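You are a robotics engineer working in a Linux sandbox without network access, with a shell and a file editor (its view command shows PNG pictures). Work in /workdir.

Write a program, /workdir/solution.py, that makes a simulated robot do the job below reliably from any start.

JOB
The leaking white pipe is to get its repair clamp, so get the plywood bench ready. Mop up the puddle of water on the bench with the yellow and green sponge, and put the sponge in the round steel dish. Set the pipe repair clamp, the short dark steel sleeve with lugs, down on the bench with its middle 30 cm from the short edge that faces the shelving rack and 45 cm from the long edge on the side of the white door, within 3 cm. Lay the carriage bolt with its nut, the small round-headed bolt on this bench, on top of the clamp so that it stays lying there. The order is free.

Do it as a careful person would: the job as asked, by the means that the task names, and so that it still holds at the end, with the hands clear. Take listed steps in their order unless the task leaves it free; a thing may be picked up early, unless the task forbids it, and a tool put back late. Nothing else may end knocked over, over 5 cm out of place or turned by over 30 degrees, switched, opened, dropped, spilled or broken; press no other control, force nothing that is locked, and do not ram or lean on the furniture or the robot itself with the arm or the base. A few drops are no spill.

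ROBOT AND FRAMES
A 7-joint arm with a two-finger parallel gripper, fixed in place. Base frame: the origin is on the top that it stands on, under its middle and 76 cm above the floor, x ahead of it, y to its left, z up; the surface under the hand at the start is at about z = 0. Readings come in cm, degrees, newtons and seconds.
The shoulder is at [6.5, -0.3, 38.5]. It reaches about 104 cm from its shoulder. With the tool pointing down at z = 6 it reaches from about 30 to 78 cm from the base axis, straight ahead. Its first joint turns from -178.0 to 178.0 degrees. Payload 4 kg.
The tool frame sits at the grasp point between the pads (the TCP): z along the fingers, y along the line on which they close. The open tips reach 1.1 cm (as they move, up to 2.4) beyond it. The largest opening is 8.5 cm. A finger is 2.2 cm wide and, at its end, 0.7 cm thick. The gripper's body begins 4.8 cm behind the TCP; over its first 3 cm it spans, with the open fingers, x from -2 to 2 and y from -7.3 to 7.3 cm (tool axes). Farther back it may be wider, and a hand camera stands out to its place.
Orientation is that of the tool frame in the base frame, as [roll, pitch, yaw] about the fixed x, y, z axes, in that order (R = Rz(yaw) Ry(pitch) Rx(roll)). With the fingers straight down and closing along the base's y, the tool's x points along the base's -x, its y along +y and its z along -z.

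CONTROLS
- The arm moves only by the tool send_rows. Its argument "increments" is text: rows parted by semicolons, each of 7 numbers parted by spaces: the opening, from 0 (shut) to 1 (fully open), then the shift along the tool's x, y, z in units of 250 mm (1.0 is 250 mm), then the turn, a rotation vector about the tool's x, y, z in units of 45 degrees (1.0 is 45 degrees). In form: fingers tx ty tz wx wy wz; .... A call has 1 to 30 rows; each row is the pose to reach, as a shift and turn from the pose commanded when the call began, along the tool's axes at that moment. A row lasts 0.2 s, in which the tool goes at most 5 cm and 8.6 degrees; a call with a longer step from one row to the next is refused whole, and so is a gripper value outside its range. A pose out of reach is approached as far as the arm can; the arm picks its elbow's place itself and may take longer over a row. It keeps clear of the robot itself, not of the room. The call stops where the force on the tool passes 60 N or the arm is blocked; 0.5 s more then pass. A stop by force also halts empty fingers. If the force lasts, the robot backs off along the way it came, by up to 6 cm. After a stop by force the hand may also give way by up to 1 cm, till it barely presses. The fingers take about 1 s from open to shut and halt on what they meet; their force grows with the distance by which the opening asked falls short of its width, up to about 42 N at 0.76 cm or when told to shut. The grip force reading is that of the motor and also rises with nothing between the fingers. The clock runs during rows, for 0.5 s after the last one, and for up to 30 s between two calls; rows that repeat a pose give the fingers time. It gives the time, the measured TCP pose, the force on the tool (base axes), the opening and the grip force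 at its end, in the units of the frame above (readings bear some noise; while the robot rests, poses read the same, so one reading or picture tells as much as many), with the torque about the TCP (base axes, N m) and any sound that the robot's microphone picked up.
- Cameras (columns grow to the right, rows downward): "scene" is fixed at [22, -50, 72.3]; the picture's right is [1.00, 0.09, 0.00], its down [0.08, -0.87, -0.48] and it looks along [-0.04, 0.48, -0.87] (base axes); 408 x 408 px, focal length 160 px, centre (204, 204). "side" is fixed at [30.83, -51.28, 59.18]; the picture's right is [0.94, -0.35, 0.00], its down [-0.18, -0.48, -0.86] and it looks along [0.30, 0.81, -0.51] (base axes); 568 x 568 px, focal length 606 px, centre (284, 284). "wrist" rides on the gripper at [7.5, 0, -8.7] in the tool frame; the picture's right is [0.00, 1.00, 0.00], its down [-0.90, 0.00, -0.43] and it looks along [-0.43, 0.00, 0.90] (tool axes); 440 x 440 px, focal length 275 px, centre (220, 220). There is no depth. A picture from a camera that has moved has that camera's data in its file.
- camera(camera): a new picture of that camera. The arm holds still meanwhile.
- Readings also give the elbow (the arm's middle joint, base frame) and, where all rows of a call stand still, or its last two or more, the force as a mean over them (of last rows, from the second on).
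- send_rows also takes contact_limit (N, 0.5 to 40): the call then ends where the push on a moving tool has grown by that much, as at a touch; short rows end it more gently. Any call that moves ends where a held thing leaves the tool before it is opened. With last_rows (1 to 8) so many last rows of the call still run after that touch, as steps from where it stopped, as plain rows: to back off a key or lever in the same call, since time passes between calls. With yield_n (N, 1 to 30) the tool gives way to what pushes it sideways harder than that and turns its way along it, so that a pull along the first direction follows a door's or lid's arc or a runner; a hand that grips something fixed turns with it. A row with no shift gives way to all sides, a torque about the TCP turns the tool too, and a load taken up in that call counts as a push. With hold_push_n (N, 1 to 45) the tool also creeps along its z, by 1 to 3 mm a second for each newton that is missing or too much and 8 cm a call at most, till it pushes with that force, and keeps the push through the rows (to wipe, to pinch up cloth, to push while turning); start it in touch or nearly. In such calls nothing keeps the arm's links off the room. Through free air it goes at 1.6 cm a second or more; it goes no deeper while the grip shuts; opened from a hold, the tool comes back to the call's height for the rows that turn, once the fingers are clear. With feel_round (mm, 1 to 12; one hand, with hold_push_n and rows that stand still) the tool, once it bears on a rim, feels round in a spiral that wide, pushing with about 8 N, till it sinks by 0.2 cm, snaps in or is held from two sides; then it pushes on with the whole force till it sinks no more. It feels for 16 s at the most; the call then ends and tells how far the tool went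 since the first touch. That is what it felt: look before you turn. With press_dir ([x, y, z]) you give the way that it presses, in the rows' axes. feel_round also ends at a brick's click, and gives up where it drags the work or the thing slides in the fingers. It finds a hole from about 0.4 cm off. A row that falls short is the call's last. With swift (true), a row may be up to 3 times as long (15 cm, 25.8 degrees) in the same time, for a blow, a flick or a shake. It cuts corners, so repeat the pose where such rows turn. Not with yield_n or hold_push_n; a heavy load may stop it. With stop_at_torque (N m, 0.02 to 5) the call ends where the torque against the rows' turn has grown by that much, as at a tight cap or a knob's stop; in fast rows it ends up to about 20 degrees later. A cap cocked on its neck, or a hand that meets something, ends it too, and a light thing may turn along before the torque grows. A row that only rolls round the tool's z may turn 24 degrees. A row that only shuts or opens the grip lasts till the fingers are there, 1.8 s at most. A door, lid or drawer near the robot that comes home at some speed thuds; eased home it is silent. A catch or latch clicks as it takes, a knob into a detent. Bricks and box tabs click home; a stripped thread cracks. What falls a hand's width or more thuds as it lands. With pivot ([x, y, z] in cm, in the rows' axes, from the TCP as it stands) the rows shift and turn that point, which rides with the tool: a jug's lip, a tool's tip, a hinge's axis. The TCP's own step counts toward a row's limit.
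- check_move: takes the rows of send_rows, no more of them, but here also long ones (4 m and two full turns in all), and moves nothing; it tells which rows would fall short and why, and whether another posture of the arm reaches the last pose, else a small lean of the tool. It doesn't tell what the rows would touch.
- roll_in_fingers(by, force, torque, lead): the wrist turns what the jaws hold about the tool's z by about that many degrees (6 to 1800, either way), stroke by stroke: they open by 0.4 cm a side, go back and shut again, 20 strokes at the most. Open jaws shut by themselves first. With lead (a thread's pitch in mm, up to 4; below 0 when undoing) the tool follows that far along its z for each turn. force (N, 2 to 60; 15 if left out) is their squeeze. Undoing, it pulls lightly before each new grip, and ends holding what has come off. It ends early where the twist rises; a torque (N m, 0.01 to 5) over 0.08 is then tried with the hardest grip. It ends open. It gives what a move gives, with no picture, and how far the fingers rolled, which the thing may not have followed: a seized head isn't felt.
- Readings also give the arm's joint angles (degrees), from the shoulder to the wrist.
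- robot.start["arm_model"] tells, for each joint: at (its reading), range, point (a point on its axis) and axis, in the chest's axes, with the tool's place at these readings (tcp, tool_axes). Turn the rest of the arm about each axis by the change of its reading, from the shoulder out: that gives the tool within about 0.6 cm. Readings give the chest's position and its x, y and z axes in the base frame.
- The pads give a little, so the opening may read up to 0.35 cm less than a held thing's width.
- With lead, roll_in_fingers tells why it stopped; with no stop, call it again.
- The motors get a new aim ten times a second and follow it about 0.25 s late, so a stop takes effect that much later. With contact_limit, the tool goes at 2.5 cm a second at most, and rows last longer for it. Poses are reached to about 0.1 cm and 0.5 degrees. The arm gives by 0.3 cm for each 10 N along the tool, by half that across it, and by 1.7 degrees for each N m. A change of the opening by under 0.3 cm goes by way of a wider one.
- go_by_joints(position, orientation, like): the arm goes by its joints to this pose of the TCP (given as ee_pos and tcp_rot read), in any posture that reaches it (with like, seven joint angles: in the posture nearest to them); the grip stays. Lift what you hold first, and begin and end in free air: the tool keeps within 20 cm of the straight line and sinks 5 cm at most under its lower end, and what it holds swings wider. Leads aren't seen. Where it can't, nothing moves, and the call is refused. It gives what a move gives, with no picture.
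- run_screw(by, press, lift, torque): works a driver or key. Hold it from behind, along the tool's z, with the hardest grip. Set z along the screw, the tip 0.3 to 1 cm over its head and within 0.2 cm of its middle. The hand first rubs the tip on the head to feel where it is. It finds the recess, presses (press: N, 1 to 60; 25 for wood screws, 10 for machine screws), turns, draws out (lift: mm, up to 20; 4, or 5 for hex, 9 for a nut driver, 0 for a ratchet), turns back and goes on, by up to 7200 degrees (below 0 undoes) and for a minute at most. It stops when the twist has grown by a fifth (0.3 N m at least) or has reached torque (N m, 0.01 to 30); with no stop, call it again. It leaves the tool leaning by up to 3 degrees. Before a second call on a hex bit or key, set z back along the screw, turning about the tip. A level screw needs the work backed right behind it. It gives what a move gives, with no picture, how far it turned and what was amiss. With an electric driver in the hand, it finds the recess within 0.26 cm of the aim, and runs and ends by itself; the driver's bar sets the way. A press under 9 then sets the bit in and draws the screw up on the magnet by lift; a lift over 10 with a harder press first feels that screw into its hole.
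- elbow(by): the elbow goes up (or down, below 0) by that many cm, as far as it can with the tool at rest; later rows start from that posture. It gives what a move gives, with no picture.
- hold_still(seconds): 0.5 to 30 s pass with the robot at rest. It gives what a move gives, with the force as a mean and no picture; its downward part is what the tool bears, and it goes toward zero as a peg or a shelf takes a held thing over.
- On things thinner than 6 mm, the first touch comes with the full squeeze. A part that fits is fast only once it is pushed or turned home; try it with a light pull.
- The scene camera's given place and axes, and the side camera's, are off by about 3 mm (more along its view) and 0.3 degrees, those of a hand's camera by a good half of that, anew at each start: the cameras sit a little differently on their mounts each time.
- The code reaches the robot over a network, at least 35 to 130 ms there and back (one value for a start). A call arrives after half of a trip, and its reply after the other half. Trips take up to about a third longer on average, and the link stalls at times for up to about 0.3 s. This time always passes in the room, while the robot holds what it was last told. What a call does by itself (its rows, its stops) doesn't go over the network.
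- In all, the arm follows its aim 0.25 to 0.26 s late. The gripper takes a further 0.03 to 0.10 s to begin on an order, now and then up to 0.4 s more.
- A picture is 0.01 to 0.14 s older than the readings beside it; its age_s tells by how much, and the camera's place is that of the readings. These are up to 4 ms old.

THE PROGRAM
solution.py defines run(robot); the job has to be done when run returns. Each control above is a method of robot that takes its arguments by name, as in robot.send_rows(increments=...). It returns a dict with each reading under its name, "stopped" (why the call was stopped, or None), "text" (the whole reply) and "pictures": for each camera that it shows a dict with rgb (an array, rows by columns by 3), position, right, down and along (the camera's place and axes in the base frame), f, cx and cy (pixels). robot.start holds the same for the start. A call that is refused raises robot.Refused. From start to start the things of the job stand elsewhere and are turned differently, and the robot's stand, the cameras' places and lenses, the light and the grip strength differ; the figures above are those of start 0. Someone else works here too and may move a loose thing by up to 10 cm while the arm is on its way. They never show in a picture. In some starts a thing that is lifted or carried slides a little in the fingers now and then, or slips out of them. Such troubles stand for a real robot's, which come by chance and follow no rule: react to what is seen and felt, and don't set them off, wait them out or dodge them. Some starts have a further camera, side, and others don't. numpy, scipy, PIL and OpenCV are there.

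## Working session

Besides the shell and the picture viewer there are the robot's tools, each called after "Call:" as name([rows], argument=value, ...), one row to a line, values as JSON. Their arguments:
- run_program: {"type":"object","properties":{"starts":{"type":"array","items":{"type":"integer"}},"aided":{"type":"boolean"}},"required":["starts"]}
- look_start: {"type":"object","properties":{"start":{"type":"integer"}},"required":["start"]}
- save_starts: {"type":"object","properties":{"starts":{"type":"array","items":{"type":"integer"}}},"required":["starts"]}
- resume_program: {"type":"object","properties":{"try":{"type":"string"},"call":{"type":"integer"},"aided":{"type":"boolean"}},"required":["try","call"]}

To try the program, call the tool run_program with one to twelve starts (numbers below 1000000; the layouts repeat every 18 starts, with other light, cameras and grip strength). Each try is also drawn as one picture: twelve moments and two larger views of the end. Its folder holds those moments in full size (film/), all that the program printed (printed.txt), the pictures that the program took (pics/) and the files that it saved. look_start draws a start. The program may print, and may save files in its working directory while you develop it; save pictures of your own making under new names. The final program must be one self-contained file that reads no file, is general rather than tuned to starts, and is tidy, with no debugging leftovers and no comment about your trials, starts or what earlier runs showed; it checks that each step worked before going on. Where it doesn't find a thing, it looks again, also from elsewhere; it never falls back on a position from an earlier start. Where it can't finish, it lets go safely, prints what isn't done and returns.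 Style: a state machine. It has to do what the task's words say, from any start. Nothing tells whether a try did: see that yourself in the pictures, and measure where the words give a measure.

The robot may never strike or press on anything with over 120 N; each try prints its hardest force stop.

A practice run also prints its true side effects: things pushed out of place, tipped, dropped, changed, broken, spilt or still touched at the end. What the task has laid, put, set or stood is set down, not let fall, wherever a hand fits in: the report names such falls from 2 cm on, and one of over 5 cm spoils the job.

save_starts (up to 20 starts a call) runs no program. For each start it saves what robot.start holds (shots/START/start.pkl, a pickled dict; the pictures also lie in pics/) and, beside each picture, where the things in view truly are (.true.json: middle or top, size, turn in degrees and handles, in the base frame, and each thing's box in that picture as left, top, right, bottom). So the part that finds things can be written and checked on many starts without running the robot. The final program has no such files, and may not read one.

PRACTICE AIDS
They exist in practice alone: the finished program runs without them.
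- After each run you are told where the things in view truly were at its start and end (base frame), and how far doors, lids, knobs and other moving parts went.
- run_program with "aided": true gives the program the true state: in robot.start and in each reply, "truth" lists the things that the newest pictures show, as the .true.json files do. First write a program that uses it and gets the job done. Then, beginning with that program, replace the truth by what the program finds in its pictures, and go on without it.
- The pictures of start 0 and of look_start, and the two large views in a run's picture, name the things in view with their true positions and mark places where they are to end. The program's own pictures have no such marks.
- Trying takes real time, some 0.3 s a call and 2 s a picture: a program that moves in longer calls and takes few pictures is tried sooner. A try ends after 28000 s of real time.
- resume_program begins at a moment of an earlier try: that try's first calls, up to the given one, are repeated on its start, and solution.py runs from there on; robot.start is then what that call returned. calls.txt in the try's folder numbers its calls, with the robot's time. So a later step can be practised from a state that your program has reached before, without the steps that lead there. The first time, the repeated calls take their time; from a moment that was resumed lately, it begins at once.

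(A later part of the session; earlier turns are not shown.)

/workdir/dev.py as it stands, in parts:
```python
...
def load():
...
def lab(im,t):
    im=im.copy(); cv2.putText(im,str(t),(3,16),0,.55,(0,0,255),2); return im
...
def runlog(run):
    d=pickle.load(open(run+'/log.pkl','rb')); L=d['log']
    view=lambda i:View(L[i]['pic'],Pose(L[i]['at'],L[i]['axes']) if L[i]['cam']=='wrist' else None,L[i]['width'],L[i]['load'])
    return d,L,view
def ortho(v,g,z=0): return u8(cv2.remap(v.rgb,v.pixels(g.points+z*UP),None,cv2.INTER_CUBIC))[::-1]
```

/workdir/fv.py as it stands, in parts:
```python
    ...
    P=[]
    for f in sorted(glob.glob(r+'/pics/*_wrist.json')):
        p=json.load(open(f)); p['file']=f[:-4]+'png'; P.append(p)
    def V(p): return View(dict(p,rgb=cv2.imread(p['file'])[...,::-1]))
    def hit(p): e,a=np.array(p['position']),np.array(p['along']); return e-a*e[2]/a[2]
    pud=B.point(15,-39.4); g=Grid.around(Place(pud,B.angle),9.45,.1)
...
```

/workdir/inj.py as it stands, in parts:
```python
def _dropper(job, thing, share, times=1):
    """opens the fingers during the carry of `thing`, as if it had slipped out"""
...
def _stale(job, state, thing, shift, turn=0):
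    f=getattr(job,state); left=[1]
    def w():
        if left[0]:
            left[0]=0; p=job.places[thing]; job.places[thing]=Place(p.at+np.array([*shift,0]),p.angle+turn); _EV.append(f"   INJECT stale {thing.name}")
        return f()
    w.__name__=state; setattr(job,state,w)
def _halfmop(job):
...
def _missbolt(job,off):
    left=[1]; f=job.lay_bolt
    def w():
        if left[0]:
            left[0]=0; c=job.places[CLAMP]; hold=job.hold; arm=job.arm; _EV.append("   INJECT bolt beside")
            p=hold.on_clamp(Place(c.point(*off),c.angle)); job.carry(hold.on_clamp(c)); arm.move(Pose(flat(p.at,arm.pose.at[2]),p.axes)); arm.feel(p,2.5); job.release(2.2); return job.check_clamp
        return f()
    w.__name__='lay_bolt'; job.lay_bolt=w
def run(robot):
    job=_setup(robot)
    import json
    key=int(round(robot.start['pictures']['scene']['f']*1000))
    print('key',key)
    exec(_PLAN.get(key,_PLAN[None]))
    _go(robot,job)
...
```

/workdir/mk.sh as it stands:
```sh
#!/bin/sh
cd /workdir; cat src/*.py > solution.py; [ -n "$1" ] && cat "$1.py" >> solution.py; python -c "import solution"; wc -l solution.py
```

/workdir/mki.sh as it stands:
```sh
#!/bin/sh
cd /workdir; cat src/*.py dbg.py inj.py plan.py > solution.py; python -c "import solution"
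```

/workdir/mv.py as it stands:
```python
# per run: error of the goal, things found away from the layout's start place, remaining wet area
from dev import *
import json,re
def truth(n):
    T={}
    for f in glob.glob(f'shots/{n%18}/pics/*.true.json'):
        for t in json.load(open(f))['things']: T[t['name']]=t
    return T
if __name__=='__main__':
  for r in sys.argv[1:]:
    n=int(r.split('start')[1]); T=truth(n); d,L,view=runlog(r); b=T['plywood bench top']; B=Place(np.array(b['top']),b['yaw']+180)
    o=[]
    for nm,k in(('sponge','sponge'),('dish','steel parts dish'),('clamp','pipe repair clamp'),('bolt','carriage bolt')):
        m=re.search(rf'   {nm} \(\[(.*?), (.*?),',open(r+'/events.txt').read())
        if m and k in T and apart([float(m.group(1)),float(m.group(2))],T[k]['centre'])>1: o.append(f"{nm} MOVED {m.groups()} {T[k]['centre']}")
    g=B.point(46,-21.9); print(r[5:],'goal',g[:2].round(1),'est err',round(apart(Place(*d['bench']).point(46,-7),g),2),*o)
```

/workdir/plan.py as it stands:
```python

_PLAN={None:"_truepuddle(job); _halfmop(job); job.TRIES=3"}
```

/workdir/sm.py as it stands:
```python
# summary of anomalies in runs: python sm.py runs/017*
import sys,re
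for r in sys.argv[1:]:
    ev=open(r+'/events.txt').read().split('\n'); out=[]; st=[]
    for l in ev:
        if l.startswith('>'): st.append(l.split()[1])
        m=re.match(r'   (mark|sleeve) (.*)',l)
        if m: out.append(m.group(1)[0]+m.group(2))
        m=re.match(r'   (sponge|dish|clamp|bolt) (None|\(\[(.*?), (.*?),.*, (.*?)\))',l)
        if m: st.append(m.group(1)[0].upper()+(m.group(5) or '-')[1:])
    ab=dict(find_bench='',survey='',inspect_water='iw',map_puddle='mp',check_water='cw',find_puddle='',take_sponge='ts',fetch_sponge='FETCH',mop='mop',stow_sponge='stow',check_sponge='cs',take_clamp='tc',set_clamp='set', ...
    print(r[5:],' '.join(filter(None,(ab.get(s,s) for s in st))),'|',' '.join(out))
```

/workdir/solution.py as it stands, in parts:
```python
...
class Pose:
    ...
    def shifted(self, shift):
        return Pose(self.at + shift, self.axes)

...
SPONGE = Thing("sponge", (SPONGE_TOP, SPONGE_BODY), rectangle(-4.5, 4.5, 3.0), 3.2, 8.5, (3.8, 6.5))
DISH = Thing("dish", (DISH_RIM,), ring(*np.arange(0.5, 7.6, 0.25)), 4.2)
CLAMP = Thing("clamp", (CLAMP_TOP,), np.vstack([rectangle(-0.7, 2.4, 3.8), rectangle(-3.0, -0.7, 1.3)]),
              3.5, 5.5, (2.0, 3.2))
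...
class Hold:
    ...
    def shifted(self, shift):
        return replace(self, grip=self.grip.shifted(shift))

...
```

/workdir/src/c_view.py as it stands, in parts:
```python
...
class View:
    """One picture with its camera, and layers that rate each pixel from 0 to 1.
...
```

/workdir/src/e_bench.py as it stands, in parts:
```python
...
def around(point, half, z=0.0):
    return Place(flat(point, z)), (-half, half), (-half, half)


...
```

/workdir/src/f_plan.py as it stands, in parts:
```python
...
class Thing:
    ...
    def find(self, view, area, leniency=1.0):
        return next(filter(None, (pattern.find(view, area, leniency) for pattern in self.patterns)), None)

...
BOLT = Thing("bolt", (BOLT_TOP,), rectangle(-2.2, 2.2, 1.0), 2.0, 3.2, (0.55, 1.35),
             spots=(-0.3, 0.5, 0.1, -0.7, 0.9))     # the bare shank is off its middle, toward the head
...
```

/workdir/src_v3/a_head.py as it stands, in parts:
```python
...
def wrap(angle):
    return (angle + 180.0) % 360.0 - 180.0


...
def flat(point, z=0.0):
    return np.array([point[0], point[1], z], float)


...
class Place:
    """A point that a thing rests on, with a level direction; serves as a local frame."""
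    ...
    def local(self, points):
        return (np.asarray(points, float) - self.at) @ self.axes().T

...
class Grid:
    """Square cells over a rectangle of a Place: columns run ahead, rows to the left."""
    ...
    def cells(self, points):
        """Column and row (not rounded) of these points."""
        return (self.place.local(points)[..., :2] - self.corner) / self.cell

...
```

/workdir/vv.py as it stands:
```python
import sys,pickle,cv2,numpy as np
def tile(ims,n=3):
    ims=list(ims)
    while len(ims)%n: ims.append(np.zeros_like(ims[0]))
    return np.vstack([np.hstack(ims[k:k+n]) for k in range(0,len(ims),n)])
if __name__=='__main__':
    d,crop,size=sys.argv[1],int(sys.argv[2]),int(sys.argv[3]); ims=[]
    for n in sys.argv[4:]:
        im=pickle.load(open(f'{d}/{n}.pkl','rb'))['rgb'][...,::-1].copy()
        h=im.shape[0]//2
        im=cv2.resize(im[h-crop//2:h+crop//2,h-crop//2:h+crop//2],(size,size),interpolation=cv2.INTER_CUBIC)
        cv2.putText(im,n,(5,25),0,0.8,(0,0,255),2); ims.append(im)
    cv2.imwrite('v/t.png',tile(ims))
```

```bash
cd /workdir && python fv.py runs/026* | cut -c1-110; cut -d' ' -f2- runs/026_start989226/calls.txt | awk '{printf "%s:%s ", $1, substr($3,1,1)}'; echo; ls runs/026_start989226/pics | grep png | tr '\n' ' '
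```

```text
026_start268849 layout 1 goal [66.4 35.4] calls 84 puddle looks 4 | The bench is ready.
026_start376943 layout 5 goal [77.  31.9] calls 83 puddle looks 4 | The bench is ready.
026_start556792 layout 16 goal [69.9 31.9] calls 99 puddle looks 4 | The bench is ready.
026_start654156 layout 0 goal [73.5 28.3] calls 84 puddle looks 4 | The bench is ready.
026_start684707 layout 5 goal [77.  31.9] calls 85 puddle looks 4 | The bench is ready.
026_start724984 layout 16 goal [69.9 31.9] calls 100 puddle looks 5 | The bench is ready.
026_start776830 layout 4 goal [77.  31.9] calls 99 puddle looks 4 | The bench is ready.
026_start778810 layout 4 goal [77.  31.9] calls 99 puddle looks 4 | The bench is ready.
026_start834814 layout 10 goal [73.5 35.4] calls 99 puddle looks 4 | The bench is ready.
026_start883387 layout 1 goal [66.4 35.4] calls 85 puddle looks 4 | The bench is ready.
026_start968122 layout 10 goal [73.5 35.4] calls 98 puddle looks 4 | The bench is ready.
026_start989226 layout 0 goal [73.5 28.3] calls 93 puddle looks 5 | The bench is ready.
0.2:c 5.5:s 5.6:c 8.6:s 8.7:c 11.8:s 11.9:c 15.1:s 15.2:c 34.7:s 34.9:c 38.5:s 38.7:c 40.4:s 43.3:s 43.4:c 45.0:s 46.6:s 49.3:s 51.3:s 52.6:s 57.9:s 58.7:s 61.2:s 62.1:s 65.7:s 67.9:s 71.5:s 75.2:s 77.4:s 81.1:s 82.4:s 86.0:s 86.2:c 87.3:s 91.4:s 92.8:s 94.8:s 95.7:s 96.8:s 96.9:c 100.2:s 100.4:c 103.6:s 103.7:c 107.1:s 107.2:c 109.0:s 111.9:s 112.0:c 113.8:s 114.6:s 117.2:s 118.9:s 120.6:s 124.8:s 125.6:s 128.8:s 130.3:s 132.3:s 133.3:s 134.8:s 134.9:c 137.8:s 139.5:s 139.6:c 141.0:s 142.0:s 144.8:s 146.5:s 147.7:s 148.9:s 150.3:s 151.7:s 152.6:s 154.0:s 155.2:s 156.3:s 157.9:s 159.3:s 162.4:s 162.5:c 163.5:s 165.6:s 166.9:s 168.7:s 169.7:s 169.9:c 173.4:s 173.5:c 177.4:s 177.5:c 180.5:s 
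000_scene.png 000_side.png 000_wrist.png 001_scene.png 004_wrist.png 006_wrist.png 009_wrist.png 011_wrist.png 014_wrist.png 016_wrist.png 020_wrist.png 045_wrist.png 054_wrist.png 056_wrist.png 059_wrist.png 061_wrist.png 065_wrist.png 081_wrist.png 084_wrist.png 103_wrist.png 110_wrist.png 112_wrist.png 115_wrist.png 
```

View /workdir/v/t.png

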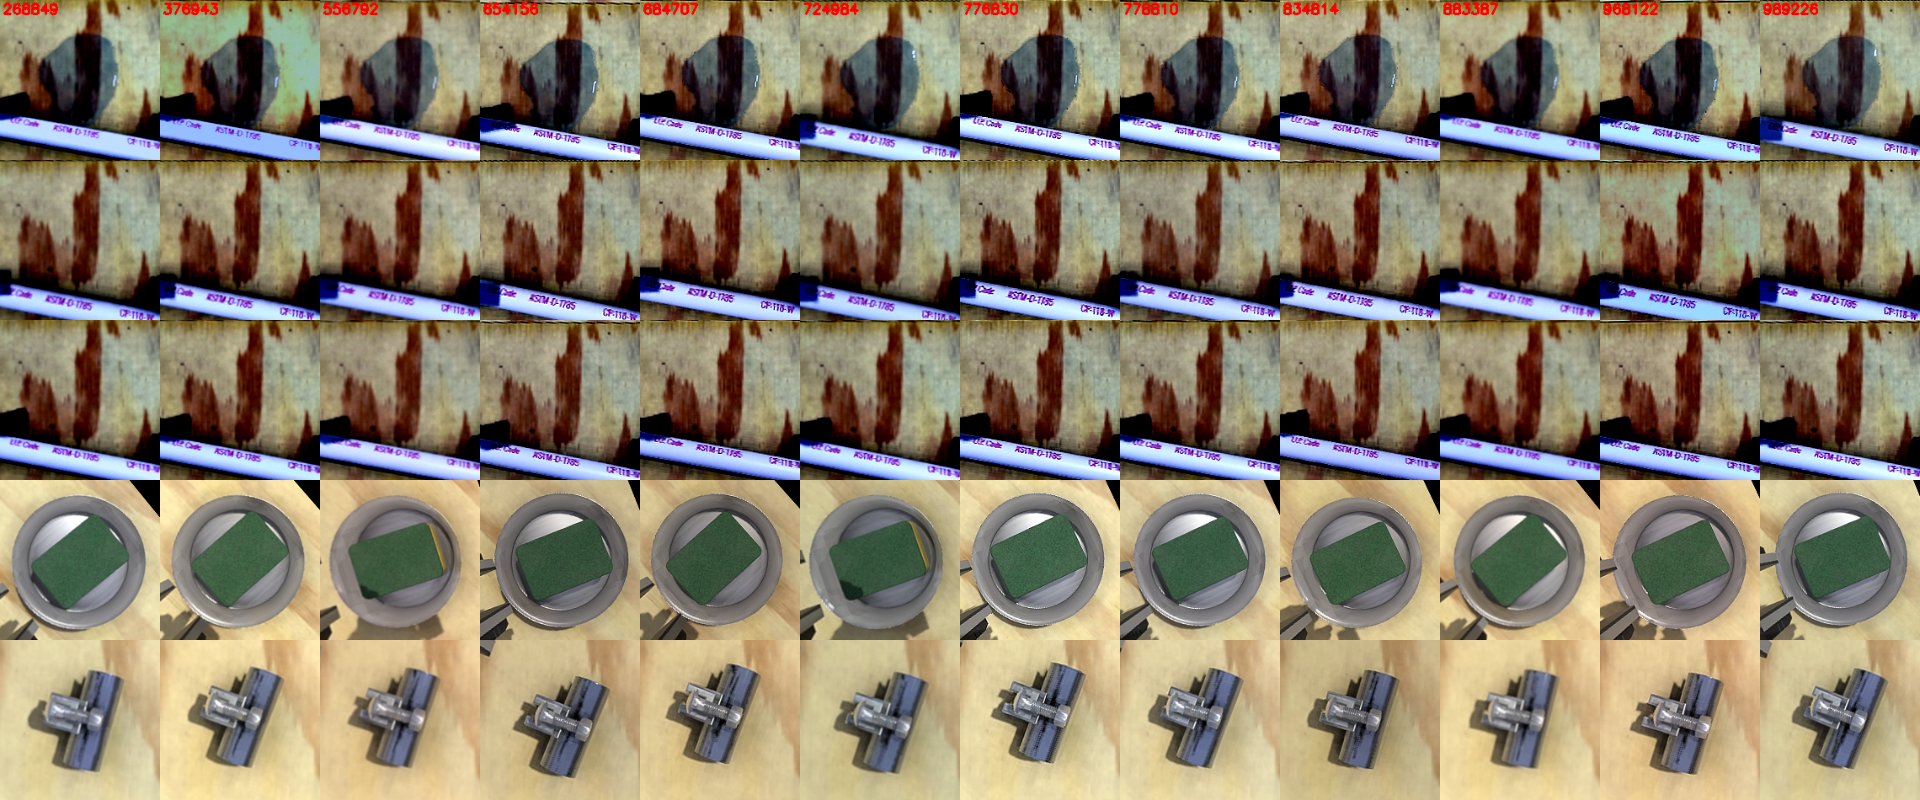

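```bash
cd /workdir && cat > d30.py <<'E'
from dev import *
from mv import truth
import json
ims=[]
for r in sorted(glob.glob('runs/02[56]*')):
    n=int(r.split('start')[1]); T=truth(n); tb=Place(flat(T['carriage bolt']['centre']),T['carriage bolt']['yaw']+180)
    P=[]
    for f in sorted(glob.glob(r+'/pics/*_wrist.json')):
        p=json.load(open(f)); p['file']=f[:-4]+'png'; P.append(p)
    p=P[-5]; v=View(dict(p,rgb=cv2.imread(p['file'])[...,::-1]))
    b=BOLT.find(v,around(tb.at,5))
    k=[int(os.path.basename(q['file'])[:3]) for q in P[-5:-3]]
    print(n,'eye z',p['position'][2],'err along/aside',tb.local(b.at)[:2].round(2),'ang',round(wrap(2*(b.angle-tb.angle))/2),'score %.2f'%b.score,'gap',k[1]-k[0])
    if n in(989226,654156,968122,776830):
        g=Grid.around(tb,4,.025); im=np.ascontiguousarray(ortho(v,g,1.3)[::-1]); c=g.cells(b.at).astype(int); cv2.drawMarker(im,tuple(map(int,c)),(0,0,255)); cv2.drawMarker(im,(160,160),(0,255,0),1); ims.append(lab(im,n))
cv2.imwrite('v/t.png',np.hstack(ims))
E
python d30.py
```

```text
308 eye z 20.21 err along/aside [-0.05 -0.07] ang 0 score 0.90 gap 8
309 eye z 19.98 err along/aside [-0.02 -0.02] ang -1 score 0.94 gap 8
312 eye z 19.83 err along/aside [-0.03  0.06] ang 0 score 0.92 gap 8
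313 eye z 19.8 err along/aside [ 0.22 -0.12] ang 0 score 0.78 gap 9
314 eye z 19.83 err along/aside [ 0.18 -0.17] ang 0 score 0.90 gap 8
315 eye z 20.0 err along/aside [0.14 0.15] ang -2 score 0.83 gap 9
317 eye z 19.91 err along/aside [0.04 0.04] ang 4 score 0.86 gap 8
318 eye z 19.99 err along/aside [-0.18  0.08] ang 3 score 0.83 gap 8
319 eye z 19.75 err along/aside [-0.17 -0.14] ang -1 score 0.92 gap 8
320 eye z 19.89 err along/aside [ 0.06 -0.08] ang 3 score 0.78 gap 8
321 eye z 19.93 err along/aside [ 0.19 -0.3 ] ang 0 score 0.92 gap 7
323 eye z 18.78 err along/aside [0.2 0.2] ang 0 score 0.95 gap 11
268849 eye z 19.83 err along/aside [-0.18 -0.05] ang 0 score 0.81 gap 8
376943 eye z 19.84 err along/aside [-0.05  0.05] ang 0 score 0.87 gap 8
556792 eye z 20.07 err along/aside [0.02 0.05] ang -1 score 0.92 gap 8
654156 eye z 19.85 err along/aside [ 0.12 -0.2 ] ang -2 score 0.86 gap 7
684707 eye z 19.85 err along/aside [-0.05  0.26] ang 0 score 0.95 gap 7
724984 eye z 19.6 err along/aside [ 0.  -0.1] ang 0 score 0.83 gap 8
776830 eye z 19.79 err along/aside [-0.03  0.12] ang 0 score 0.93 gap 9
778810 eye z 19.79 err along/aside [0.02 0.06] ang -1 score 0.93 gap 9
834814 eye z 19.96 err along/aside [-0.   -0.14] ang -1 score 0.92 gap 8
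883387 eye z 19.72 err along/aside [0.02 0.06] ang -1 score 0.93 gap 8
968122 eye z 20.01 err along/aside [ 0.25 -0.16] ang 1 score 0.88 gap 8
989226 eye z 19.65 err along/aside [ 0.33 -0.04] ang -2 score 0.90 gap 19
```

View /workdir/v/t.png

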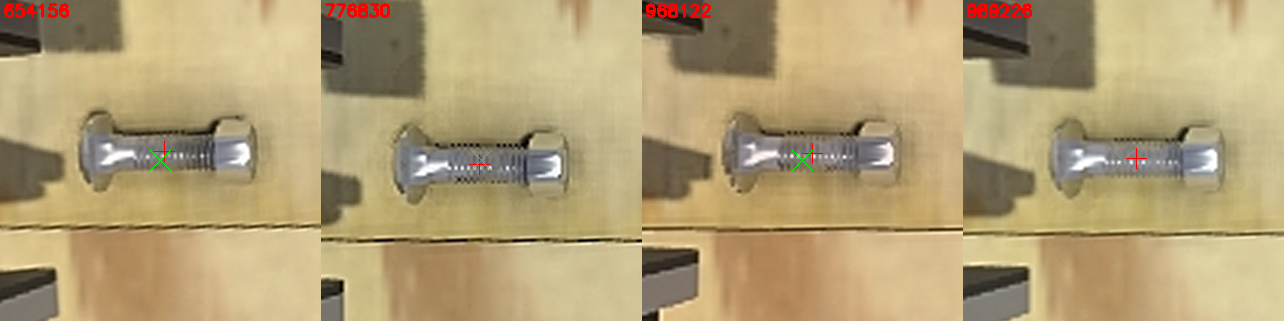

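```bash
cd /workdir && for r in runs/01[89]* runs/02[0-3]*; do echo "$r | $(grep -h INJECT $r/events.txt 2>/dev/null | cut -c10-32 | tr '\n' ';') | $(grep -c make_room $r/solution.py) $(grep -c '^> make_room' $r/events.txt 2>/dev/null) | $(grep -v '^key' $r/printed.txt | tr '\n' '/' | cut -c1-170)"; done; diff <(cat src/*.py) <(head -n 1300 runs/023*/solution.py 2>/dev/null | head -n 1300) | wc -l
```

```text
runs/018_start0 |  drop sponge at [28.8 1; drop clamp at [66.6 12; drop bolt at [66.3 19.; | 2 0 | mop: the sponge is not rightly in the fingers/set_clamp: the clamp is not rightly in the fingers/lay_bolt: the bolt is not rightly in the fingers/The bench is ready./
runs/018_start3 |  half mop; bolt beside; | 2 1 | The bench is ready./
runs/018_start4 |  stale sponge; stale dish; stale clamp; stale bolt; | 2 0 | stow_sponge: the dish is no longer there/The bench is ready./
runs/018_start5 |  drop clamp at [73.3 30; drop bolt at [75.8 29.; | 2 0 | set_clamp: the clamp is not rightly in the fingers/lay_bolt: the bolt is not rightly in the fingers/The bench is ready./
runs/023_start121 |  half mop; | 2 0 | Not done: mopping up the puddle./
runs/023_start129 |  half mop; | 2 0 | The bench is ready./
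runs/023_start13 |  half mop; | 2 0 | The bench is ready./
runs/023_start138 |  half mop; | 2 0 | Not done: mopping up the puddle./
runs/023_start16 |  half mop; | 2 0 | Not done: mopping up the puddle./
runs/023_start198 |  half mop; | 2 0 | The bench is ready./
225
```

```bash
cd /workdir && cp solution.py final_d1190.py && cat >> inj.py <<'E'
def _slide(job, state, shift):
    f=getattr(job,state); left=[1]
    def w():
        if left[0]:
            left[0]=0; job.hold=job.hold.shifted(np.array(shift,float)); _EV.append(f"   INJECT slide {job.hold.thing.name}")
        return f()
    w.__name__=state; setattr(job,state,w)
E
python - <<'E'
import pickle
plans={
148:"_dropper(job,SPONGE,0.5); _dropper(job,CLAMP,0.4); _dropper(job,BOLT,0.4)",
151:"_stale(job,'take_sponge',SPONGE,(-7,6),25); _stale(job,'stow_sponge',DISH,(6,-7)); _stale(job,'take_clamp',CLAMP,(-8,5),20); _stale(job,'take_bolt',BOLT,(-6,-7),30)",
154:"_halfmop(job); _missbolt(job,(0.5,5.5))",
146:"_slide(job,'mop',(1.2,0,0)); _slide(job,'set_clamp',(0.8,0,0.2)); _slide(job,'lay_bolt',(0.45,0,0.2))",
161:"_dropper(job,CLAMP,0.7); _dropper(job,BOLT,2)",
157:"_halfmop(job); _slide(job,'lay_bolt',(-0.45,0,0.0))",
}
P={int(round(pickle.load(open(f'shots/{n}/start.pkl','rb'))['pictures']['scene']['f']*1000)):v for n,v in plans.items()}
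print(P.keys()); assert len(P)==len(plans)
P[None]='pass'
open('plan.py','w').write('\n_PLAN='+repr(P)+'\n')
E
./mki.sh
```

```text
dict_keys([157000, 156000, 158700, 160800, 198600, 168600])
```

Call:
run_program(starts=[148,151,154,146,161,157], aided=true)

```text
start 148: the program ran to its end; ended at 344 s after 202 calls; force stops 0; side effects: pipe repair clamp was let fall 3 cm into its place; picture: runs/027_start148/film.png
truly, at the start (base frame, cm): sponge middle [68.8, 49.6, 1.6]; steel parts dish middle [52.2, 21.8, 2.1], turned 12.0 degrees; pipe repair clamp middle [80.5, 3.9, 0.5], turned -141.0 degrees; plywood bench top top [29.0, 14.9, 0.0], turned -135.0 degrees; carriage bolt middle [71.9, 12.5, 0.9], turned -135.0 degrees
truly, at the end (base frame, cm): sponge middle [52.2, 22.0, 3.0]; steel parts dish middle [52.2, 21.8, 2.1], turned 12.0 degrees; pipe repair clamp middle [72.5, 12.9, 0.5], turned -119.0 degrees; plywood bench top top [29.0, 14.9, 0.0], turned -135.0 degrees; carriage bolt middle [69.6, 14.1, 0.9], turned -1.0 degrees; pipe repair clamp sprung half middle [72.9, 12.7, 3.0], turned to 16.6 degrees (shut 0.0, open 60.0); 3/8 inch hex nut middle [69.6, 15.8, 0.7], turned -1.0 degrees; deep 9/16 inch socket middle [81.5, 17.7, 3.2], turned -123.0 degrees; short 5/8 inch socket middle [84.8, 22.3, 4.2], turned -135.0 degrees; ratchet square drive middle [84.8, 22.3, 2.8], turned to -0.0 degrees (shut 0.0, open 360.0); wrench sliding jaw middle [86.6, 15.0, 0.6], slid to 2.05 (shut 0.0, open 2.2); wrench thumb screw middle [88.3, 16.4, 0.5], turned to 2170.6 degrees (shut 0.0, open 2276.0); capped plastic pipe middle [66.4, -11.7, 1.7], turned -56.0 degrees; ratchet reversing lever middle [87.1, 21.9,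 0.4], turned to -25.0 degrees (shut -25.0, open 25.0); ratchet wrench middle [91.7, 21.7, 1.1], turned -5.0 degrees; adjustable wrench middle [92.2, 16.3, 0.5], turned 177.0 degrees
truly, parts that move: ratchet square drive turns from 0 (shut) to 360 (open) degrees: -0 at the start, -0 to -0 on the way, -0 at the end; ratchet reversing lever turns from -25 (shut) to 25 (open) degrees: -25 at the start, -25 to -25 on the way, -25 at the end; wrench sliding jaw slides from 0 (shut) to 22 (open) mm: 20.5 at the start, 20.5 to 20.5 on the way, 20.5 at the end; wrench thumb screw turns from 0 (shut) to 2276 (open) degrees: 2170.6 at the start, 2170.6 to 2170.6 on the way, 2170.6 at the end; pipe repair clamp sprung half turns from 0 (shut) to 60 (open) degrees: 16.4 at the start, 16.4 to 17.5 on the way, 16.6 at the end; hose connector release collar slides from 0 (shut) to 4 (open) mm: -0 at the start, -0 to -0 on the way, -0 at the end; red supply valve lever turns from 0 (shut) to 90 (open) degrees: 0 at the start, 0 to 0 on the way, 0 at the end
key 157000
mop: the sponge is not rightly in the fingers
set_clamp: the clamp is not rightly in the fingers
take_clamp: the clamp is not rightly in the fingers
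take_clamp: the clamp is not rightly in the fingers
take_clamp: the clamp is not rightly in the fingers
take_clamp: the clamp is not rightly in the fingers
take_clamp: the clamp is not rightly in the fingers
take_clamp: the clamp is not rightly in the fingers
Not done: setting the clamp in its place.
Not done: laying the bolt on the clamp.

start 151: the program ran to its end; ended at 213 s after 117 calls; force stops 0; side effects: none; picture: runs/027_start151/film.png
truly, at the start (base frame, cm): sponge middle [54.4, 47.4, 1.6]; steel parts dish middle [19.7, 20.9, 2.1], turned 4.0 degrees; pipe repair clamp middle [69.9, 7.4, 0.5], turned -141.0 degrees; plywood bench top top [18.4, 18.4, 0.0], turned -135.0 degrees; carriage bolt middle [61.3, 16.0, 0.9], turned -135.0 degrees; capped plastic pipe middle [55.8, -8.2, 1.7], turned -55.0 degrees; pipe repair clamp sprung half middle [70.3, 7.0, 3.0], turned to 16.4 degrees (shut 0.0, open 60.0); 3/8 inch hex nut middle [62.4, 17.2, 0.7], turned -135.0 degrees; deep 9/16 inch socket middle [70.9, 21.3, 3.2], turned -123.0 degrees; wrench sliding jaw middle [76.0, 18.5, 0.6], slid to 2.05 (shut 0.0, open 2.2); wrench thumb screw middle [77.7, 19.9, 0.5], turned to 2170.6 degrees (shut 0.0, open 2276.0); short 5/8 inch socket middle [74.2, 25.8, 4.2], turned -135.0 degrees; ratchet square drive middle [74.2, 25.8, 2.8], turned to -0.0 degrees (shut 0.0, open 360.0); adjustable wrench middle [81.6, 19.8, 0.5], turned 177.0 degrees; hose connector release collar middle [35.0, -22.5, 1.7], slid to -0.0 (shut 0.0, open 0.4); orange bucket middle [54.0, -6.4, -20.7], turned -173.0 degrees
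truly, at the end (base frame, cm): sponge middle [19.9, 21.1, 3.0]; steel parts dish middle [19.7, 20.9, 2.1], turned 4.0 degrees; pipe repair clamp middle [66.2, 35.5, 0.5], turned -60.0 degrees; plywood bench top top [18.4, 18.4, 0.0], turned -135.0 degrees; carriage bolt middle [65.9, 35.3, 4.1], turned 30.0 degrees; 3/8 inch hex nut middle [67.3, 36.1, 4.3], turned 30.0 degrees; pipe repair clamp sprung half middle [66.6, 35.8, 3.0], turned to 16.2 degrees (shut 0.0, open 60.0); short 5/8 inch socket middle [74.2, 25.8, 4.2], turned -135.0 degrees; ratchet square drive middle [74.2, 25.8, 2.8], turned to -0.0 degrees (shut 0.0, open 360.0); deep 9/16 inch socket middle [70.9, 21.3, 3.2], turned -123.0 degrees; ratchet wrench middle [81.1, 25.3, 1.1], turned -5.0 degrees; wrench sliding jaw middle [76.0, 18.5, 0.6], slid to 2.05 (shut 0.0, open 2.2); wrench thumb screw middle [77.7, 19.9, 0.5], turned to 2170.6 degrees (shut 0.0, open 2276.0); adjustable wrench middle [81.6, 19.8, 0.5], turned 177.0 degrees
truly, parts that move: pipe repair clamp sprung half turns from 0 (shut) to 60 (open) degrees: 16.4 at the start, 16.2 to 16.5 on the way, 16.2 at the end; wrench sliding jaw slides from 0 (shut) to 22 (open) mm: 20.5 at the start, 20.5 to 20.5 on the way, 20.5 at the end; wrench thumb screw turns from 0 (shut) to 2276 (open) degrees: 2170.6 at the start, 2170.6 to 2170.6 on the way, 2170.6 at the end; ratchet square drive turns from 0 (shut) to 360 (open) degrees: -0 at the start, -0 to -0 on the way, -0 at the end; hose connector release collar slides from 0 (shut) to 4 (open) mm: -0 at the start, -0 to -0 on the way, -0 at the end; ratchet reversing lever turns from -25 (shut) to 25 (open) degrees: -25 at the start, -25 to -25 on the way, -25 at the end
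key 156000
stow_sponge: the dish is no longer there
The bench is ready.

start 154: the program ran to its end; ended at 321 s after 185 calls; force stops 0; side effects: none; picture: runs/027_start154/film.png
truly, at the start (base frame, cm): sponge middle [72.2, 43.6, 1.6]; steel parts dish middle [38.4, 15.4, 2.1], turned -130.0 degrees; pipe repair clamp middle [77.0, 7.4, 0.5], turned -141.0 degrees; plywood bench top top [25.5, 18.4, 0.0], turned -135.0 degrees; carriage bolt middle [68.3, 16.0, 0.9], turned -135.0 degrees; capped plastic pipe middle [62.9, -8.2, 1.7], turned -55.0 degrees; hose connector release collar middle [42.1, -22.5, 1.7], slid to -0.0 (shut 0.0, open 0.4); hose quick connector middle [41.0, -23.3, 1.7], turned -56.0 degrees; pipe repair clamp sprung half middle [77.3, 7.0, 3.0], turned to 16.4 degrees (shut 0.0, open 60.0); 3/8 inch hex nut middle [69.5, 17.2, 0.7], turned -135.0 degrees; orange bucket middle [61.0, -6.4, -20.7], turned -173.0 degrees
truly, at the end (base frame, cm): sponge middle [38.6, 15.7, 3.0]; steel parts dish middle [38.4, 15.4, 2.1], turned -130.0 degrees; pipe repair clamp middle [73.5, 35.8, 0.5], turned -61.0 degrees; plywood bench top top [25.5, 18.4, 0.0], turned -135.0 degrees; carriage bolt middle [73.1, 35.6, 4.1], turned 29.0 degrees; 3/8 inch hex nut middle [74.5, 36.5, 4.3], turned 29.0 degrees; pipe repair clamp sprung half middle [73.9, 36.1, 3.0], turned to 16.0 degrees (shut 0.0, open 60.0); short 5/8 inch socket middle [81.2, 25.9, 4.2], turned -135.0 degrees; ratchet square drive middle [81.2, 25.9, 2.8], turned to -0.0 degrees (shut 0.0, open 360.0); deep 9/16 inch socket middle [77.9, 21.3, 3.2], turned -123.0 degrees; ratchet wrench middle [88.2, 25.3, 1.1], turned -5.0 degrees; wrench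 sliding jaw middle [83.1, 18.5, 0.6], slid to 2.05 (shut 0.0, open 2.2); wrench thumb screw middle [84.8, 19.9, 0.5], turned to 2170.6 degrees (shut 0.0, open 2276.0); adjustable wrench middle [88.7, 19.8, 0.5], turned 177.0 degrees
truly, parts that move: hose connector release collar slides from 0 (shut) to 4 (open) mm: -0 at the start, -0 to -0 on the way, -0 at the end; pipe repair clamp sprung half turns from 0 (shut) to 60 (open) degrees: 16.4 at the start, 15.6 to 17.4 on the way, 16 at the end; ratchet square drive turns from 0 (shut) to 360 (open) degrees: -0 at the start, -0 to -0 on the way, -0 at the end; wrench sliding jaw slides from 0 (shut) to 22 (open) mm: 20.5 at the start, 20.5 to 20.5 on the way, 20.5 at the end; wrench thumb screw turns from 0 (shut) to 2276 (open) degrees: 2170.6 at the start, 2170.6 to 2170.6 on the way, 2170.6 at the end; ratchet reversing lever turns from -25 (shut) to 25 (open) degrees: -25 at the start, -25 to -25 on the way, -25 at the end
key 158700
The bench is ready.

start 146: the program ran to its end; ended at 213 s after 115 calls; force stops 0; side effects: none; picture: runs/027_start146/film.png
truly, at the start (base frame, cm): sponge middle [63.5, 50.2, 1.6]; steel parts dish middle [40.7, 18.1, 2.1], turned 14.0 degrees; pipe repair clamp middle [80.5, 3.8, 0.5], turned -141.0 degrees; plywood bench top top [29.0, 14.8, 0.0], turned -135.0 degrees; carriage bolt middle [71.9, 12.5, 0.9], turned -135.0 degrees; 3/8 inch hex nut middle [73.0, 13.7, 0.7], turned -135.0 degrees; deep 9/16 inch socket middle [81.5, 17.7, 3.2], turned -123.0 degrees; short 5/8 inch socket middle [84.8, 22.3, 4.2], turned -135.0 degrees; ratchet square drive middle [84.8, 22.3, 2.8], turned to -0.0 degrees (shut 0.0, open 360.0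); pipe repair clamp sprung half middle [80.9, 3.4, 3.0], turned to 16.4 degrees (shut 0.0, open 60.0); capped plastic pipe middle [66.4, -11.7, 1.7], turned -55.0 degrees; wrench sliding jaw middle [86.6, 15.0, 0.6], slid to 2.05 (shut 0.0, open 2.2); wrench thumb screw middle [88.3, 16.4, 0.5], turned to 2170.6 degrees (shut 0.0, open 2276.0); ratchet wrench middle [91.7, 21.7, 1.1], turned -5.0 degrees
truly, at the end (base frame, cm): sponge middle [41.6, 18.4, 3.0]; steel parts dish middle [40.7, 18.1, 2.1], turned 14.0 degrees; pipe repair clamp middle [77.1, 31.9, 0.5], turned -65.0 degrees; plywood bench top top [29.0, 14.8, 0.0], turned -135.0 degrees; carriage bolt middle [77.1, 31.9, 4.1], turned 29.0 degrees; 3/8 inch hex nut middle [78.5, 32.6, 4.3], turned 29.0 degrees; pipe repair clamp sprung half middle [77.6, 32.1, 3.0], turned to 16.1 degrees (shut 0.0, open 60.0); short 5/8 inch socket middle [84.8, 22.3, 4.2], turned -135.0 degrees; ratchet square drive middle [84.8, 22.3, 2.8], turned to -0.0 degrees (shut 0.0, open 360.0); deep 9/16 inch socket middle [81.5, 17.7, 3.2], turned -123.0 degrees; ratchet wrench middle [91.7, 21.7, 1.1], turned -5.0 degrees; wrench sliding jaw middle [86.6, 15.0, 0.6], slid to 2.05 (shut 0.0, open 2.2); wrench thumb screw middle [88.3, 16.4, 0.5], turned to 2170.6 degrees (shut 0.0, open 2276.0); adjustable wrench middle [92.2, 16.3, 0.5], turned 177.0 degrees
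truly, parts that move: ratchet square drive turns from 0 (shut) to 360 (open) degrees: -0 at the start, -0 to -0 on the way, -0 at the end; pipe repair clamp sprung half turns from 0 (shut) to 60 (open) degrees: 16.4 at the start, 15.5 to 17.4 on the way, 16.1 at the end; wrench sliding jaw slides from 0 (shut) to 22 (open) mm: 20.5 at the start, 20.5 to 20.5 on the way, 20.5 at the end; wrench thumb screw turns from 0 (shut) to 2276 (open) degrees: 2170.6 at the start, 2170.6 to 2170.6 on the way, 2170.6 at the end; hose connector release collar slides from 0 (shut) to 4 (open) mm: -0 at the start, -0 to -0 on the way, -0 at the end; ratchet reversing lever turns from -25 (shut) to 25 (open) degrees: -25 at the start, -25 to -25 on the way, -25 at the end
key 160800
set_clamp: that is out of the arm's reach
The bench is ready.

start 161: the program ran to its end; ended at 248 s after 133 calls; force stops 0; side effects: none; picture: runs/027_start161/film.png
truly, at the start (base frame, cm): sponge middle [1.2, 31.6, 1.6]; steel parts dish middle [14.7, -31.3, 2.1], turned 97.0 degrees; pipe repair clamp middle [54.2, -0.3, 0.5], turned -96.0 degrees; plywood bench top top [10.0, -29.0, 0.0], turned -90.0 degrees; carriage bolt middle [42.0, -0.4, 0.9], turned -90.0 degrees; short 5/8 inch socket middle [44.2, 15.7, 4.2], turned -90.0 degrees; ratchet square drive middle [44.2, 15.7, 2.8], turned to -0.0 degrees (shut 0.0, open 360.0); ratchet wrench middle [49.5, 20.2, 1.1], turned 40.0 degrees; adjustable wrench middle [53.7, 16.7, 0.5], turned -138.0 degrees; deep 9/16 inch socket middle [45.1, 10.1, 3.2], turned -78.0 degrees; wrench thumb screw middle [50.9, 14.0, 0.5], turned to 2170.6 degrees (shut 0.0, open 2276.0); wrench sliding jaw middle [50.7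, 11.8, 0.6], slid to 2.05 (shut 0.0, open 2.2); orange bucket middle [53.1, 37.8, -20.7], turned 86.0 degrees; 3/8 inch hex nut middle [42.0, 1.3, 0.7], turned -90.0 degrees
truly, at the end (base frame, cm): sponge middle [14.8, -31.4, 3.0]; steel parts dish middle [14.7, -31.3, 2.1], turned 97.0 degrees; pipe repair clamp middle [31.7, 17.2, 0.5], turned -57.0 degrees; plywood bench top top [10.0, -29.0, 0.0], turned -90.0 degrees; carriage bolt middle [31.6, 17.2, 4.0], turned 34.0 degrees; 3/8 inch hex nut middle [30.3, 16.3, 3.6], turned 34.0 degrees; pipe repair clamp sprung half middle [32.1, 17.5, 3.0], turned to 16.0 degrees (shut 0.0, open 60.0); short 5/8 inch socket middle [44.2, 15.7, 4.2], turned -90.0 degrees; ratchet square drive middle [44.2, 15.7, 2.8], turned to -0.0 degrees (shut 0.0, open 360.0); deep 9/16 inch socket middle [45.1, 10.1, 3.2], turned -78.0 degrees; ratchet wrench middle [49.5, 20.2, 1.1], turned 40.0 degrees; wrench thumb screw middle [50.9, 14.0, 0.5], turned to 2170.6 degrees (shut 0.0, open 2276.0); wrench sliding jaw middle [50.7, 11.8, 0.6], slid to 2.05 (shut 0.0, open 2.2); adjustable wrench middle [53.7, 16.7, 0.5], turned -138.0 degrees
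truly, parts that move: ratchet square drive turns from 0 (shut) to 360 (open) degrees: -0 at the start, -0 to -0 on the way, -0 at the end; wrench thumb screw turns from 0 (shut) to 2276 (open) degrees: 2170.6 at the start, 2170.6 to 2170.6 on the way, 2170.6 at the end; wrench sliding jaw slides from 0 (shut) to 22 (open) mm: 20.5 at the start, 20.5 to 20.5 on the way, 20.5 at the end; pipe repair clamp sprung half turns from 0 (shut) to 60 (open) degrees: 16.4 at the start, 16 to 16.5 on the way, 16 at the end; hose connector release collar slides from 0 (shut) to 4 (open) mm: -0 at the start, -0 to -0 on the way, -0 at the end; ratchet reversing lever turns from -25 (shut) to 25 (open) degrees: -25 at the start, -25 to -25 on the way, -25 at the end
key 198600
set_clamp: the clamp is not rightly in the fingers
lay_bolt: the bolt is not rightly in the fingers
The bench is ready.

start 157: the program ran to its end; ended at 233 s after 126 calls; force stops 0; side effects: none; picture: runs/027_start157/film.png
truly, at the start (base frame, cm): sponge middle [61.0, -61.9, 1.6]; steel parts dish middle [4.9, -25.8, 2.1], turned -157.0 degrees; pipe repair clamp middle [7.4, -69.9, 0.5], turned 129.0 degrees; plywood bench top top [18.4, -18.4, 0.0], turned 135.0 degrees; carriage bolt middle [16.0, -61.3, 0.9], turned 135.0 degrees
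truly, at the end (base frame, cm): sponge middle [4.5, -26.0, 3.0]; steel parts dish middle [4.9, -25.8, 2.1], turned -157.0 degrees; pipe repair clamp middle [35.8, -66.4, 0.5], turned -155.0 degrees; plywood bench top top [18.4, -18.4, 0.0], turned 135.0 degrees; carriage bolt middle [35.4, -65.5, 4.1], turned -63.0 degrees; 3/8 inch hex nut middle [36.1, -67.0, 4.3], turned -63.0 degrees; pipe repair clamp sprung half middle [36.0, -66.9, 3.0], turned to 15.9 degrees (shut 0.0, open 60.0); short 5/8 inch socket middle [25.8, -74.2, 4.2], turned 135.0 degrees; ratchet square drive middle [25.8, -74.2, 2.8], turned to -0.0 degrees (shut 0.0, open 360.0); deep 9/16 inch socket middle [21.3, -70.9, 3.2], turned 147.0 degrees; ratchet wrench middle [25.3, -81.1, 1.1], turned -95.0 degrees; wrench sliding jaw middle [18.5, -76.0, 0.6], slid to 2.05 (shut 0.0, open 2.2); wrench thumb screw middle [19.9, -77.7, 0.5], turned to 2170.6 degrees (shut 0.0, open 2276.0); adjustable wrench middle [19.8, -81.6, 0.5], turned 87.0 degrees
truly, parts that move: ratchet square drive turns from 0 (shut) to 360 (open) degrees: -0 at the start, -0 to -0 on the way, -0 at the end; wrench sliding jaw slides from 0 (shut) to 22 (open) mm: 20.5 at the start, 20.5 to 20.5 on the way, 20.5 at the end; wrench thumb screw turns from 0 (shut) to 2276 (open) degrees: 2170.6 at the start, 2170.6 to 2170.6 on the way, 2170.6 at the end; pipe repair clamp sprung half turns from 0 (shut) to 60 (open) degrees: 16.4 at the start, 14.9 to 16.6 on the way, 15.9 at the end; hose connector release collar slides from 0 (shut) to 4 (open) mm: -0 at the start, -0 to -0 on the way, -0 at the end; red supply valve lever turns from 0 (shut) to 90 (open) degrees: 0 at the start, 0 to 0 on the way, 0 at the end; ratchet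 reversing lever turns from -25 (shut) to 25 (open) degrees: -25 at the start, -25 to -25 on the way, -25 at the end
key 168600
The bench is ready.
```

```bash
cd /workdir && ./mk.sh && md5sum solution.py && python fv.py runs/027* | cut -c1-120; for r in runs/027*; do echo "$r $(grep -h INJECT $r/events.txt | cut -c10-40 | tr '\n' ';')"; done; python sm.py runs/027* | cut -c1-420
```

```text
1307 solution.py
d1190fd7f2c08c21d51984379889f62e  solution.py
027_start146 layout 2 goal [77.  31.9] calls 115 puddle looks 4 | key 160800 / set_clamp: that is out of the arm's reach
027_start148 layout 4 goal [77.  31.9] calls 202 puddle looks 4 | key 157000 / mop: the sponge is not rightly in the fin
027_start151 layout 7 goal [66.4 35.4] calls 117 puddle looks 4 | key 156000 / stow_sponge: the dish is no longer there 
027_start154 layout 10 goal [73.5 35.4] calls 185 puddle looks 6 | key 158700 / The bench is ready.
027_start157 layout 13 goal [ 35.4 -66.4] calls 126 puddle looks 6 | key 168600 / The bench is ready.
027_start161 layout 17 goal [31.9 17. ] calls 133 puddle looks 4 | key 198600 / set_clamp: the clamp is not rightly in t
runs/027_start146  slide sponge; slide clamp; slide bolt;
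runs/027_start148  drop sponge at [68.8 21.2  6.2; drop clamp at [71.2 12.5  6. ];
runs/027_start151  stale sponge; stale dish; stale clamp; stale bolt;
runs/027_start154  half mop; bolt beside;
runs/027_start157  half mop; slide bolt;
runs/027_start161  drop clamp at [33.4  7.3  5.6]; drop bolt at [39.3  2.2  5.8];
027_start146 mp look_at_puddle ts S.0 FETCH ts S.99 mop stow D.5 cs D.97 S.97 cw look_at_puddle tc C.95 set RECOVER tc C.86 set cc C.87 tb B.89 lay cc C.86 B rev cs D.83 S.97 cc C.87 B | sTrue m0.234 m0.347
027_start148 mp look_at_puddle ts S.0 FETCH ts S.99 mop RECOVER LETGO S S.99 ts S.98 mop stow D.6 cs D.95 S.98 cw look_at_puddle tc C.91 set RECOVER LETGO C C C.54 tc C.71 RECOVER LETGO C.52 tc C.65 RECOVER LETGO C.49 tc C.67 RECOVER LETGO C.52 tc C.66 RECOVER LETGO C.5 tc C.65 RECOVER LETGO C.48 tc C.63 RECOVER LETGO C.51 rev cs D.92 S.97 cc C.49 | 
027_start151 mp look_at_puddle ts S.68 S.99 mop stow D RECOVER cs D.84 S cw look_at_puddle ts S.93 stow D.58 cs D.82 S.96 tc C C C.79 C.82 set cc C.82 tb B.97 B.77 lay cc C.83 B rev cs D.75 S.96 cc C.83 B | sTrue m0.392 m0.404
027_start154 mp look_at_puddle ts S.99 FETCH ts S.99 mop stow D.6 cs D.89 S.97 cw look_at_puddle ts S.96 mop stow D.58 cs D.89 S.96 cw look_at_puddle tc C.83 set cc C.84 tb B.79 cc C.82 B tb make_room C.78 B.85 tc B.85 C.81 set cc C.84 B tb B.81 lay cc C.84 B rev cs D.79 S.96 cc C.82 B | m0.001 m0.019 sTrue m0.415 m0.382
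027_start157 mp look_at_puddle ts S.99 FETCH ts S.99 mop stow D.56 cs D.84 S.97 cw look_at_puddle ts S.96 mop stow D.57 cs D.85 S.97 cw look_at_puddle tc C.76 set cc C.81 tb B.8 lay cc C.8 B rev cs D.75 S.97 cc C.77 B | sTrue m0.340 m0.302
027_start161 mp look_at_puddle ts S.0 mop stow D.57 cs D.95 S.88 cw look_at_puddle tc C.98 set RECOVER LETGO C.71 tc C.87 set cc C.84 tb B.94 lay RECOVER LETGO B.6 tb B.95 lay cc C.78 B rev cs D.83 S.87 cc C.76 B | sTrue m0.448 m0.425
```

```bash
cd /workdir && grep -n -A42 'INJECT drop clamp' runs/027_start148/events.txt | cut -c1-150; python - <<'E'
from dev import *
d,L,view=runlog('runs/027_start148')
I=[i for i,e in enumerate(L) if e['state']=='take_clamp'][2:4]+[len(L)-1]
g=Grid.around(Place(np.array([72.,13,0]),45),8,.04)
cv2.imwrite('v/t.png',np.hstack([lab(ortho(view(i),g,2),i) for i in I]))
E
```

```text
73:   INJECT drop clamp at [71.2 12.5  6. ]
74-   send2  t=172.7 at=[71.2, 12.5] z=6.03 aim=6.02 w=5.50 gf=0.1 F=[0.9, -0.6, -0.1]  
75-   send2  t=173.7 at=[71.2, 12.5] z=6.02 aim=6.03 w=5.50 gf=0.1 F=[-0.8, -1.2, 0.2]  
76-   send1  t=175.2 at=[71.3, 12.5] z=9.92 aim=10.02 w=5.50 gf=0.0 F=[-0.5, 0.2, -0.3]  
77-   send2  t=177.2 at=[71.3, 12.5] z=9.99 aim=9.92 w=0.02 gf=24.1 F=[0.1, 0.2, 1.5]  
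78-   send11  t=180.7 at=[74.4, 31.3] z=9.76 aim=9.67 w=0.02 gf=24.5 F=[-0.3, 0.1, -0.4]  
79-> recover t=182 cpu=25 pic=18 w=0.02 gf=24.7 z=9.73
80-> let_go t=183 cpu=25 pic=18 w=0.02 gf=23.9 z=9.73
81-   send2  t=184.8 at=[74.5, 31.3] z=9.81 aim=9.73 w=5.45 gf=0.3 F=[-0.7, 0.1, 0.0]  
82-   clamp None pic=18
83-   clamp None pic=19
84-   clamp ([71.8, 12.3, 0.0], -14, 0.54) pic=20
85-> take_clamp t=193 cpu=27 pic=21 w=5.45 gf=0.0 z=19.46
86-   send2  t=197.3 at=[71.7, 30.1] z=21.89 aim=21.87 w=5.45 gf=0.1 F=[0.5, 0.2, -0.4]  
87-   clamp ([71.8, 12.4, 0.0], -17, 0.71) pic=22
88-   send11 {'contact_limit': 6.0} t=204.1 at=[69.4, 13.1] z=2.93 aim=2.87 w=5.45 gf=0.1 F=[1.0, -0.3, 0.6]  
89-   send2  t=209.9 at=[69.5, 13.1] z=3.01 aim=2.93 w=4.13 gf=35.8 F=[0.0, -0.9, 3.1]  
90-> recover t=211 cpu=29 pic=23 w=4.13 gf=35.8 z=3.01
91-> let_go t=212 cpu=29 pic=23 w=4.13 gf=35.9 z=3.01
92-   send2  t=213.4 at=[69.4, 13.1] z=2.94 aim=3.01 w=5.50 gf=0.1 F=[-0.7, 0.4, -0.6]  
93-   clamp ([71.8, 12.4, 0.0], -18, 0.52) pic=23
94-> take_clamp t=216 cpu=30 pic=24 w=5.50 gf=0.0 z=15.94
95-   send2  t=220.9 at=[71.8, 30.1] z=21.80 aim=21.72 w=5.50 gf=0.1 F=[-0.4, -0.6, -0.9]  
96-   clamp ([71.8, 12.5, 0.0], -19, 0.65) pic=25
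97-   send10 {'contact_limit': 6.0} t=227.4 at=[69.5, 13.4] z=2.88 aim=2.87 w=5.50 gf=0.0 F=[0.1, -0.4, 0.7]  
98-   send2  t=229.0 at=[69.5, 13.3] z=2.94 aim=2.88 w=4.21 gf=35.5 F=[0.7, -0.6, 2.0]  
99-> recover t=230 cpu=32 pic=26 w=4.21 gf=35.3 z=2.94
100-> let_go t=231 cpu=32 pic=26 w=4.21 gf=36.0 z=2.94
101-   send2  t=232.6 at=[69.5, 13.4] z=2.87 aim=2.94 w=5.54 gf=0.1 F=[0.2, 0.5, 0.2]  
102-   clamp ([71.9, 12.6, 0.0], -20, 0.49) pic=26
103-> take_clamp t=236 cpu=33 pic=27 w=5.54 gf=0.1 z=15.87
104-   send2  t=241.7 at=[71.8, 30.0] z=22.06 aim=22.08 w=5.54 gf=0.0 F=[-0.3, 0.6, -0.8]  
105-   clamp ([71.9, 12.7, 0.0], -21, 0.67) pic=28
106-   send11 {'contact_limit': 6.0} t=250.0 at=[69.7, 13.5] z=2.88 aim=2.87 w=5.54 gf=0.0 F=[0.3, 0.1, -0.4]  
107-   send2  t=255.8 at=[69.7, 13.5] z=2.96 aim=2.88 w=4.19 gf=35.8 F=[0.0, 0.2, 1.6]  
108-> recover t=257 cpu=35 pic=29 w=4.19 gf=35.8 z=2.96
109-> let_go t=258 cpu=35 pic=29 w=4.19 gf=35.9 z=2.96
110-   send2  t=259.2 at=[69.7, 13.5] z=2.86 aim=2.96 w=5.57 gf=0.0 F=[-0.1, -0.3, 0.3]  
111-   clamp ([71.9, 12.7, 0.0], -22, 0.52) pic=29
112-> take_clamp t=262 cpu=37 pic=30 w=5.57 gf=0.0 z=15.87
113-   send2  t=267.6 at=[71.8, 30.0] z=21.91 aim=21.93 w=5.57 gf=0.1 F=[-0.4, 0.5, -0.5]  
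114-   clamp ([71.9, 12.8, 0.0], -23, 0.66) pic=31
115-   send10 {'contact_limit': 6.0} t=276.8 at=[69.7, 13.5] z=2.86 aim=2.87 w=5.57 gf=0.1 F=[0.5, -0.2, 0.1]  
```

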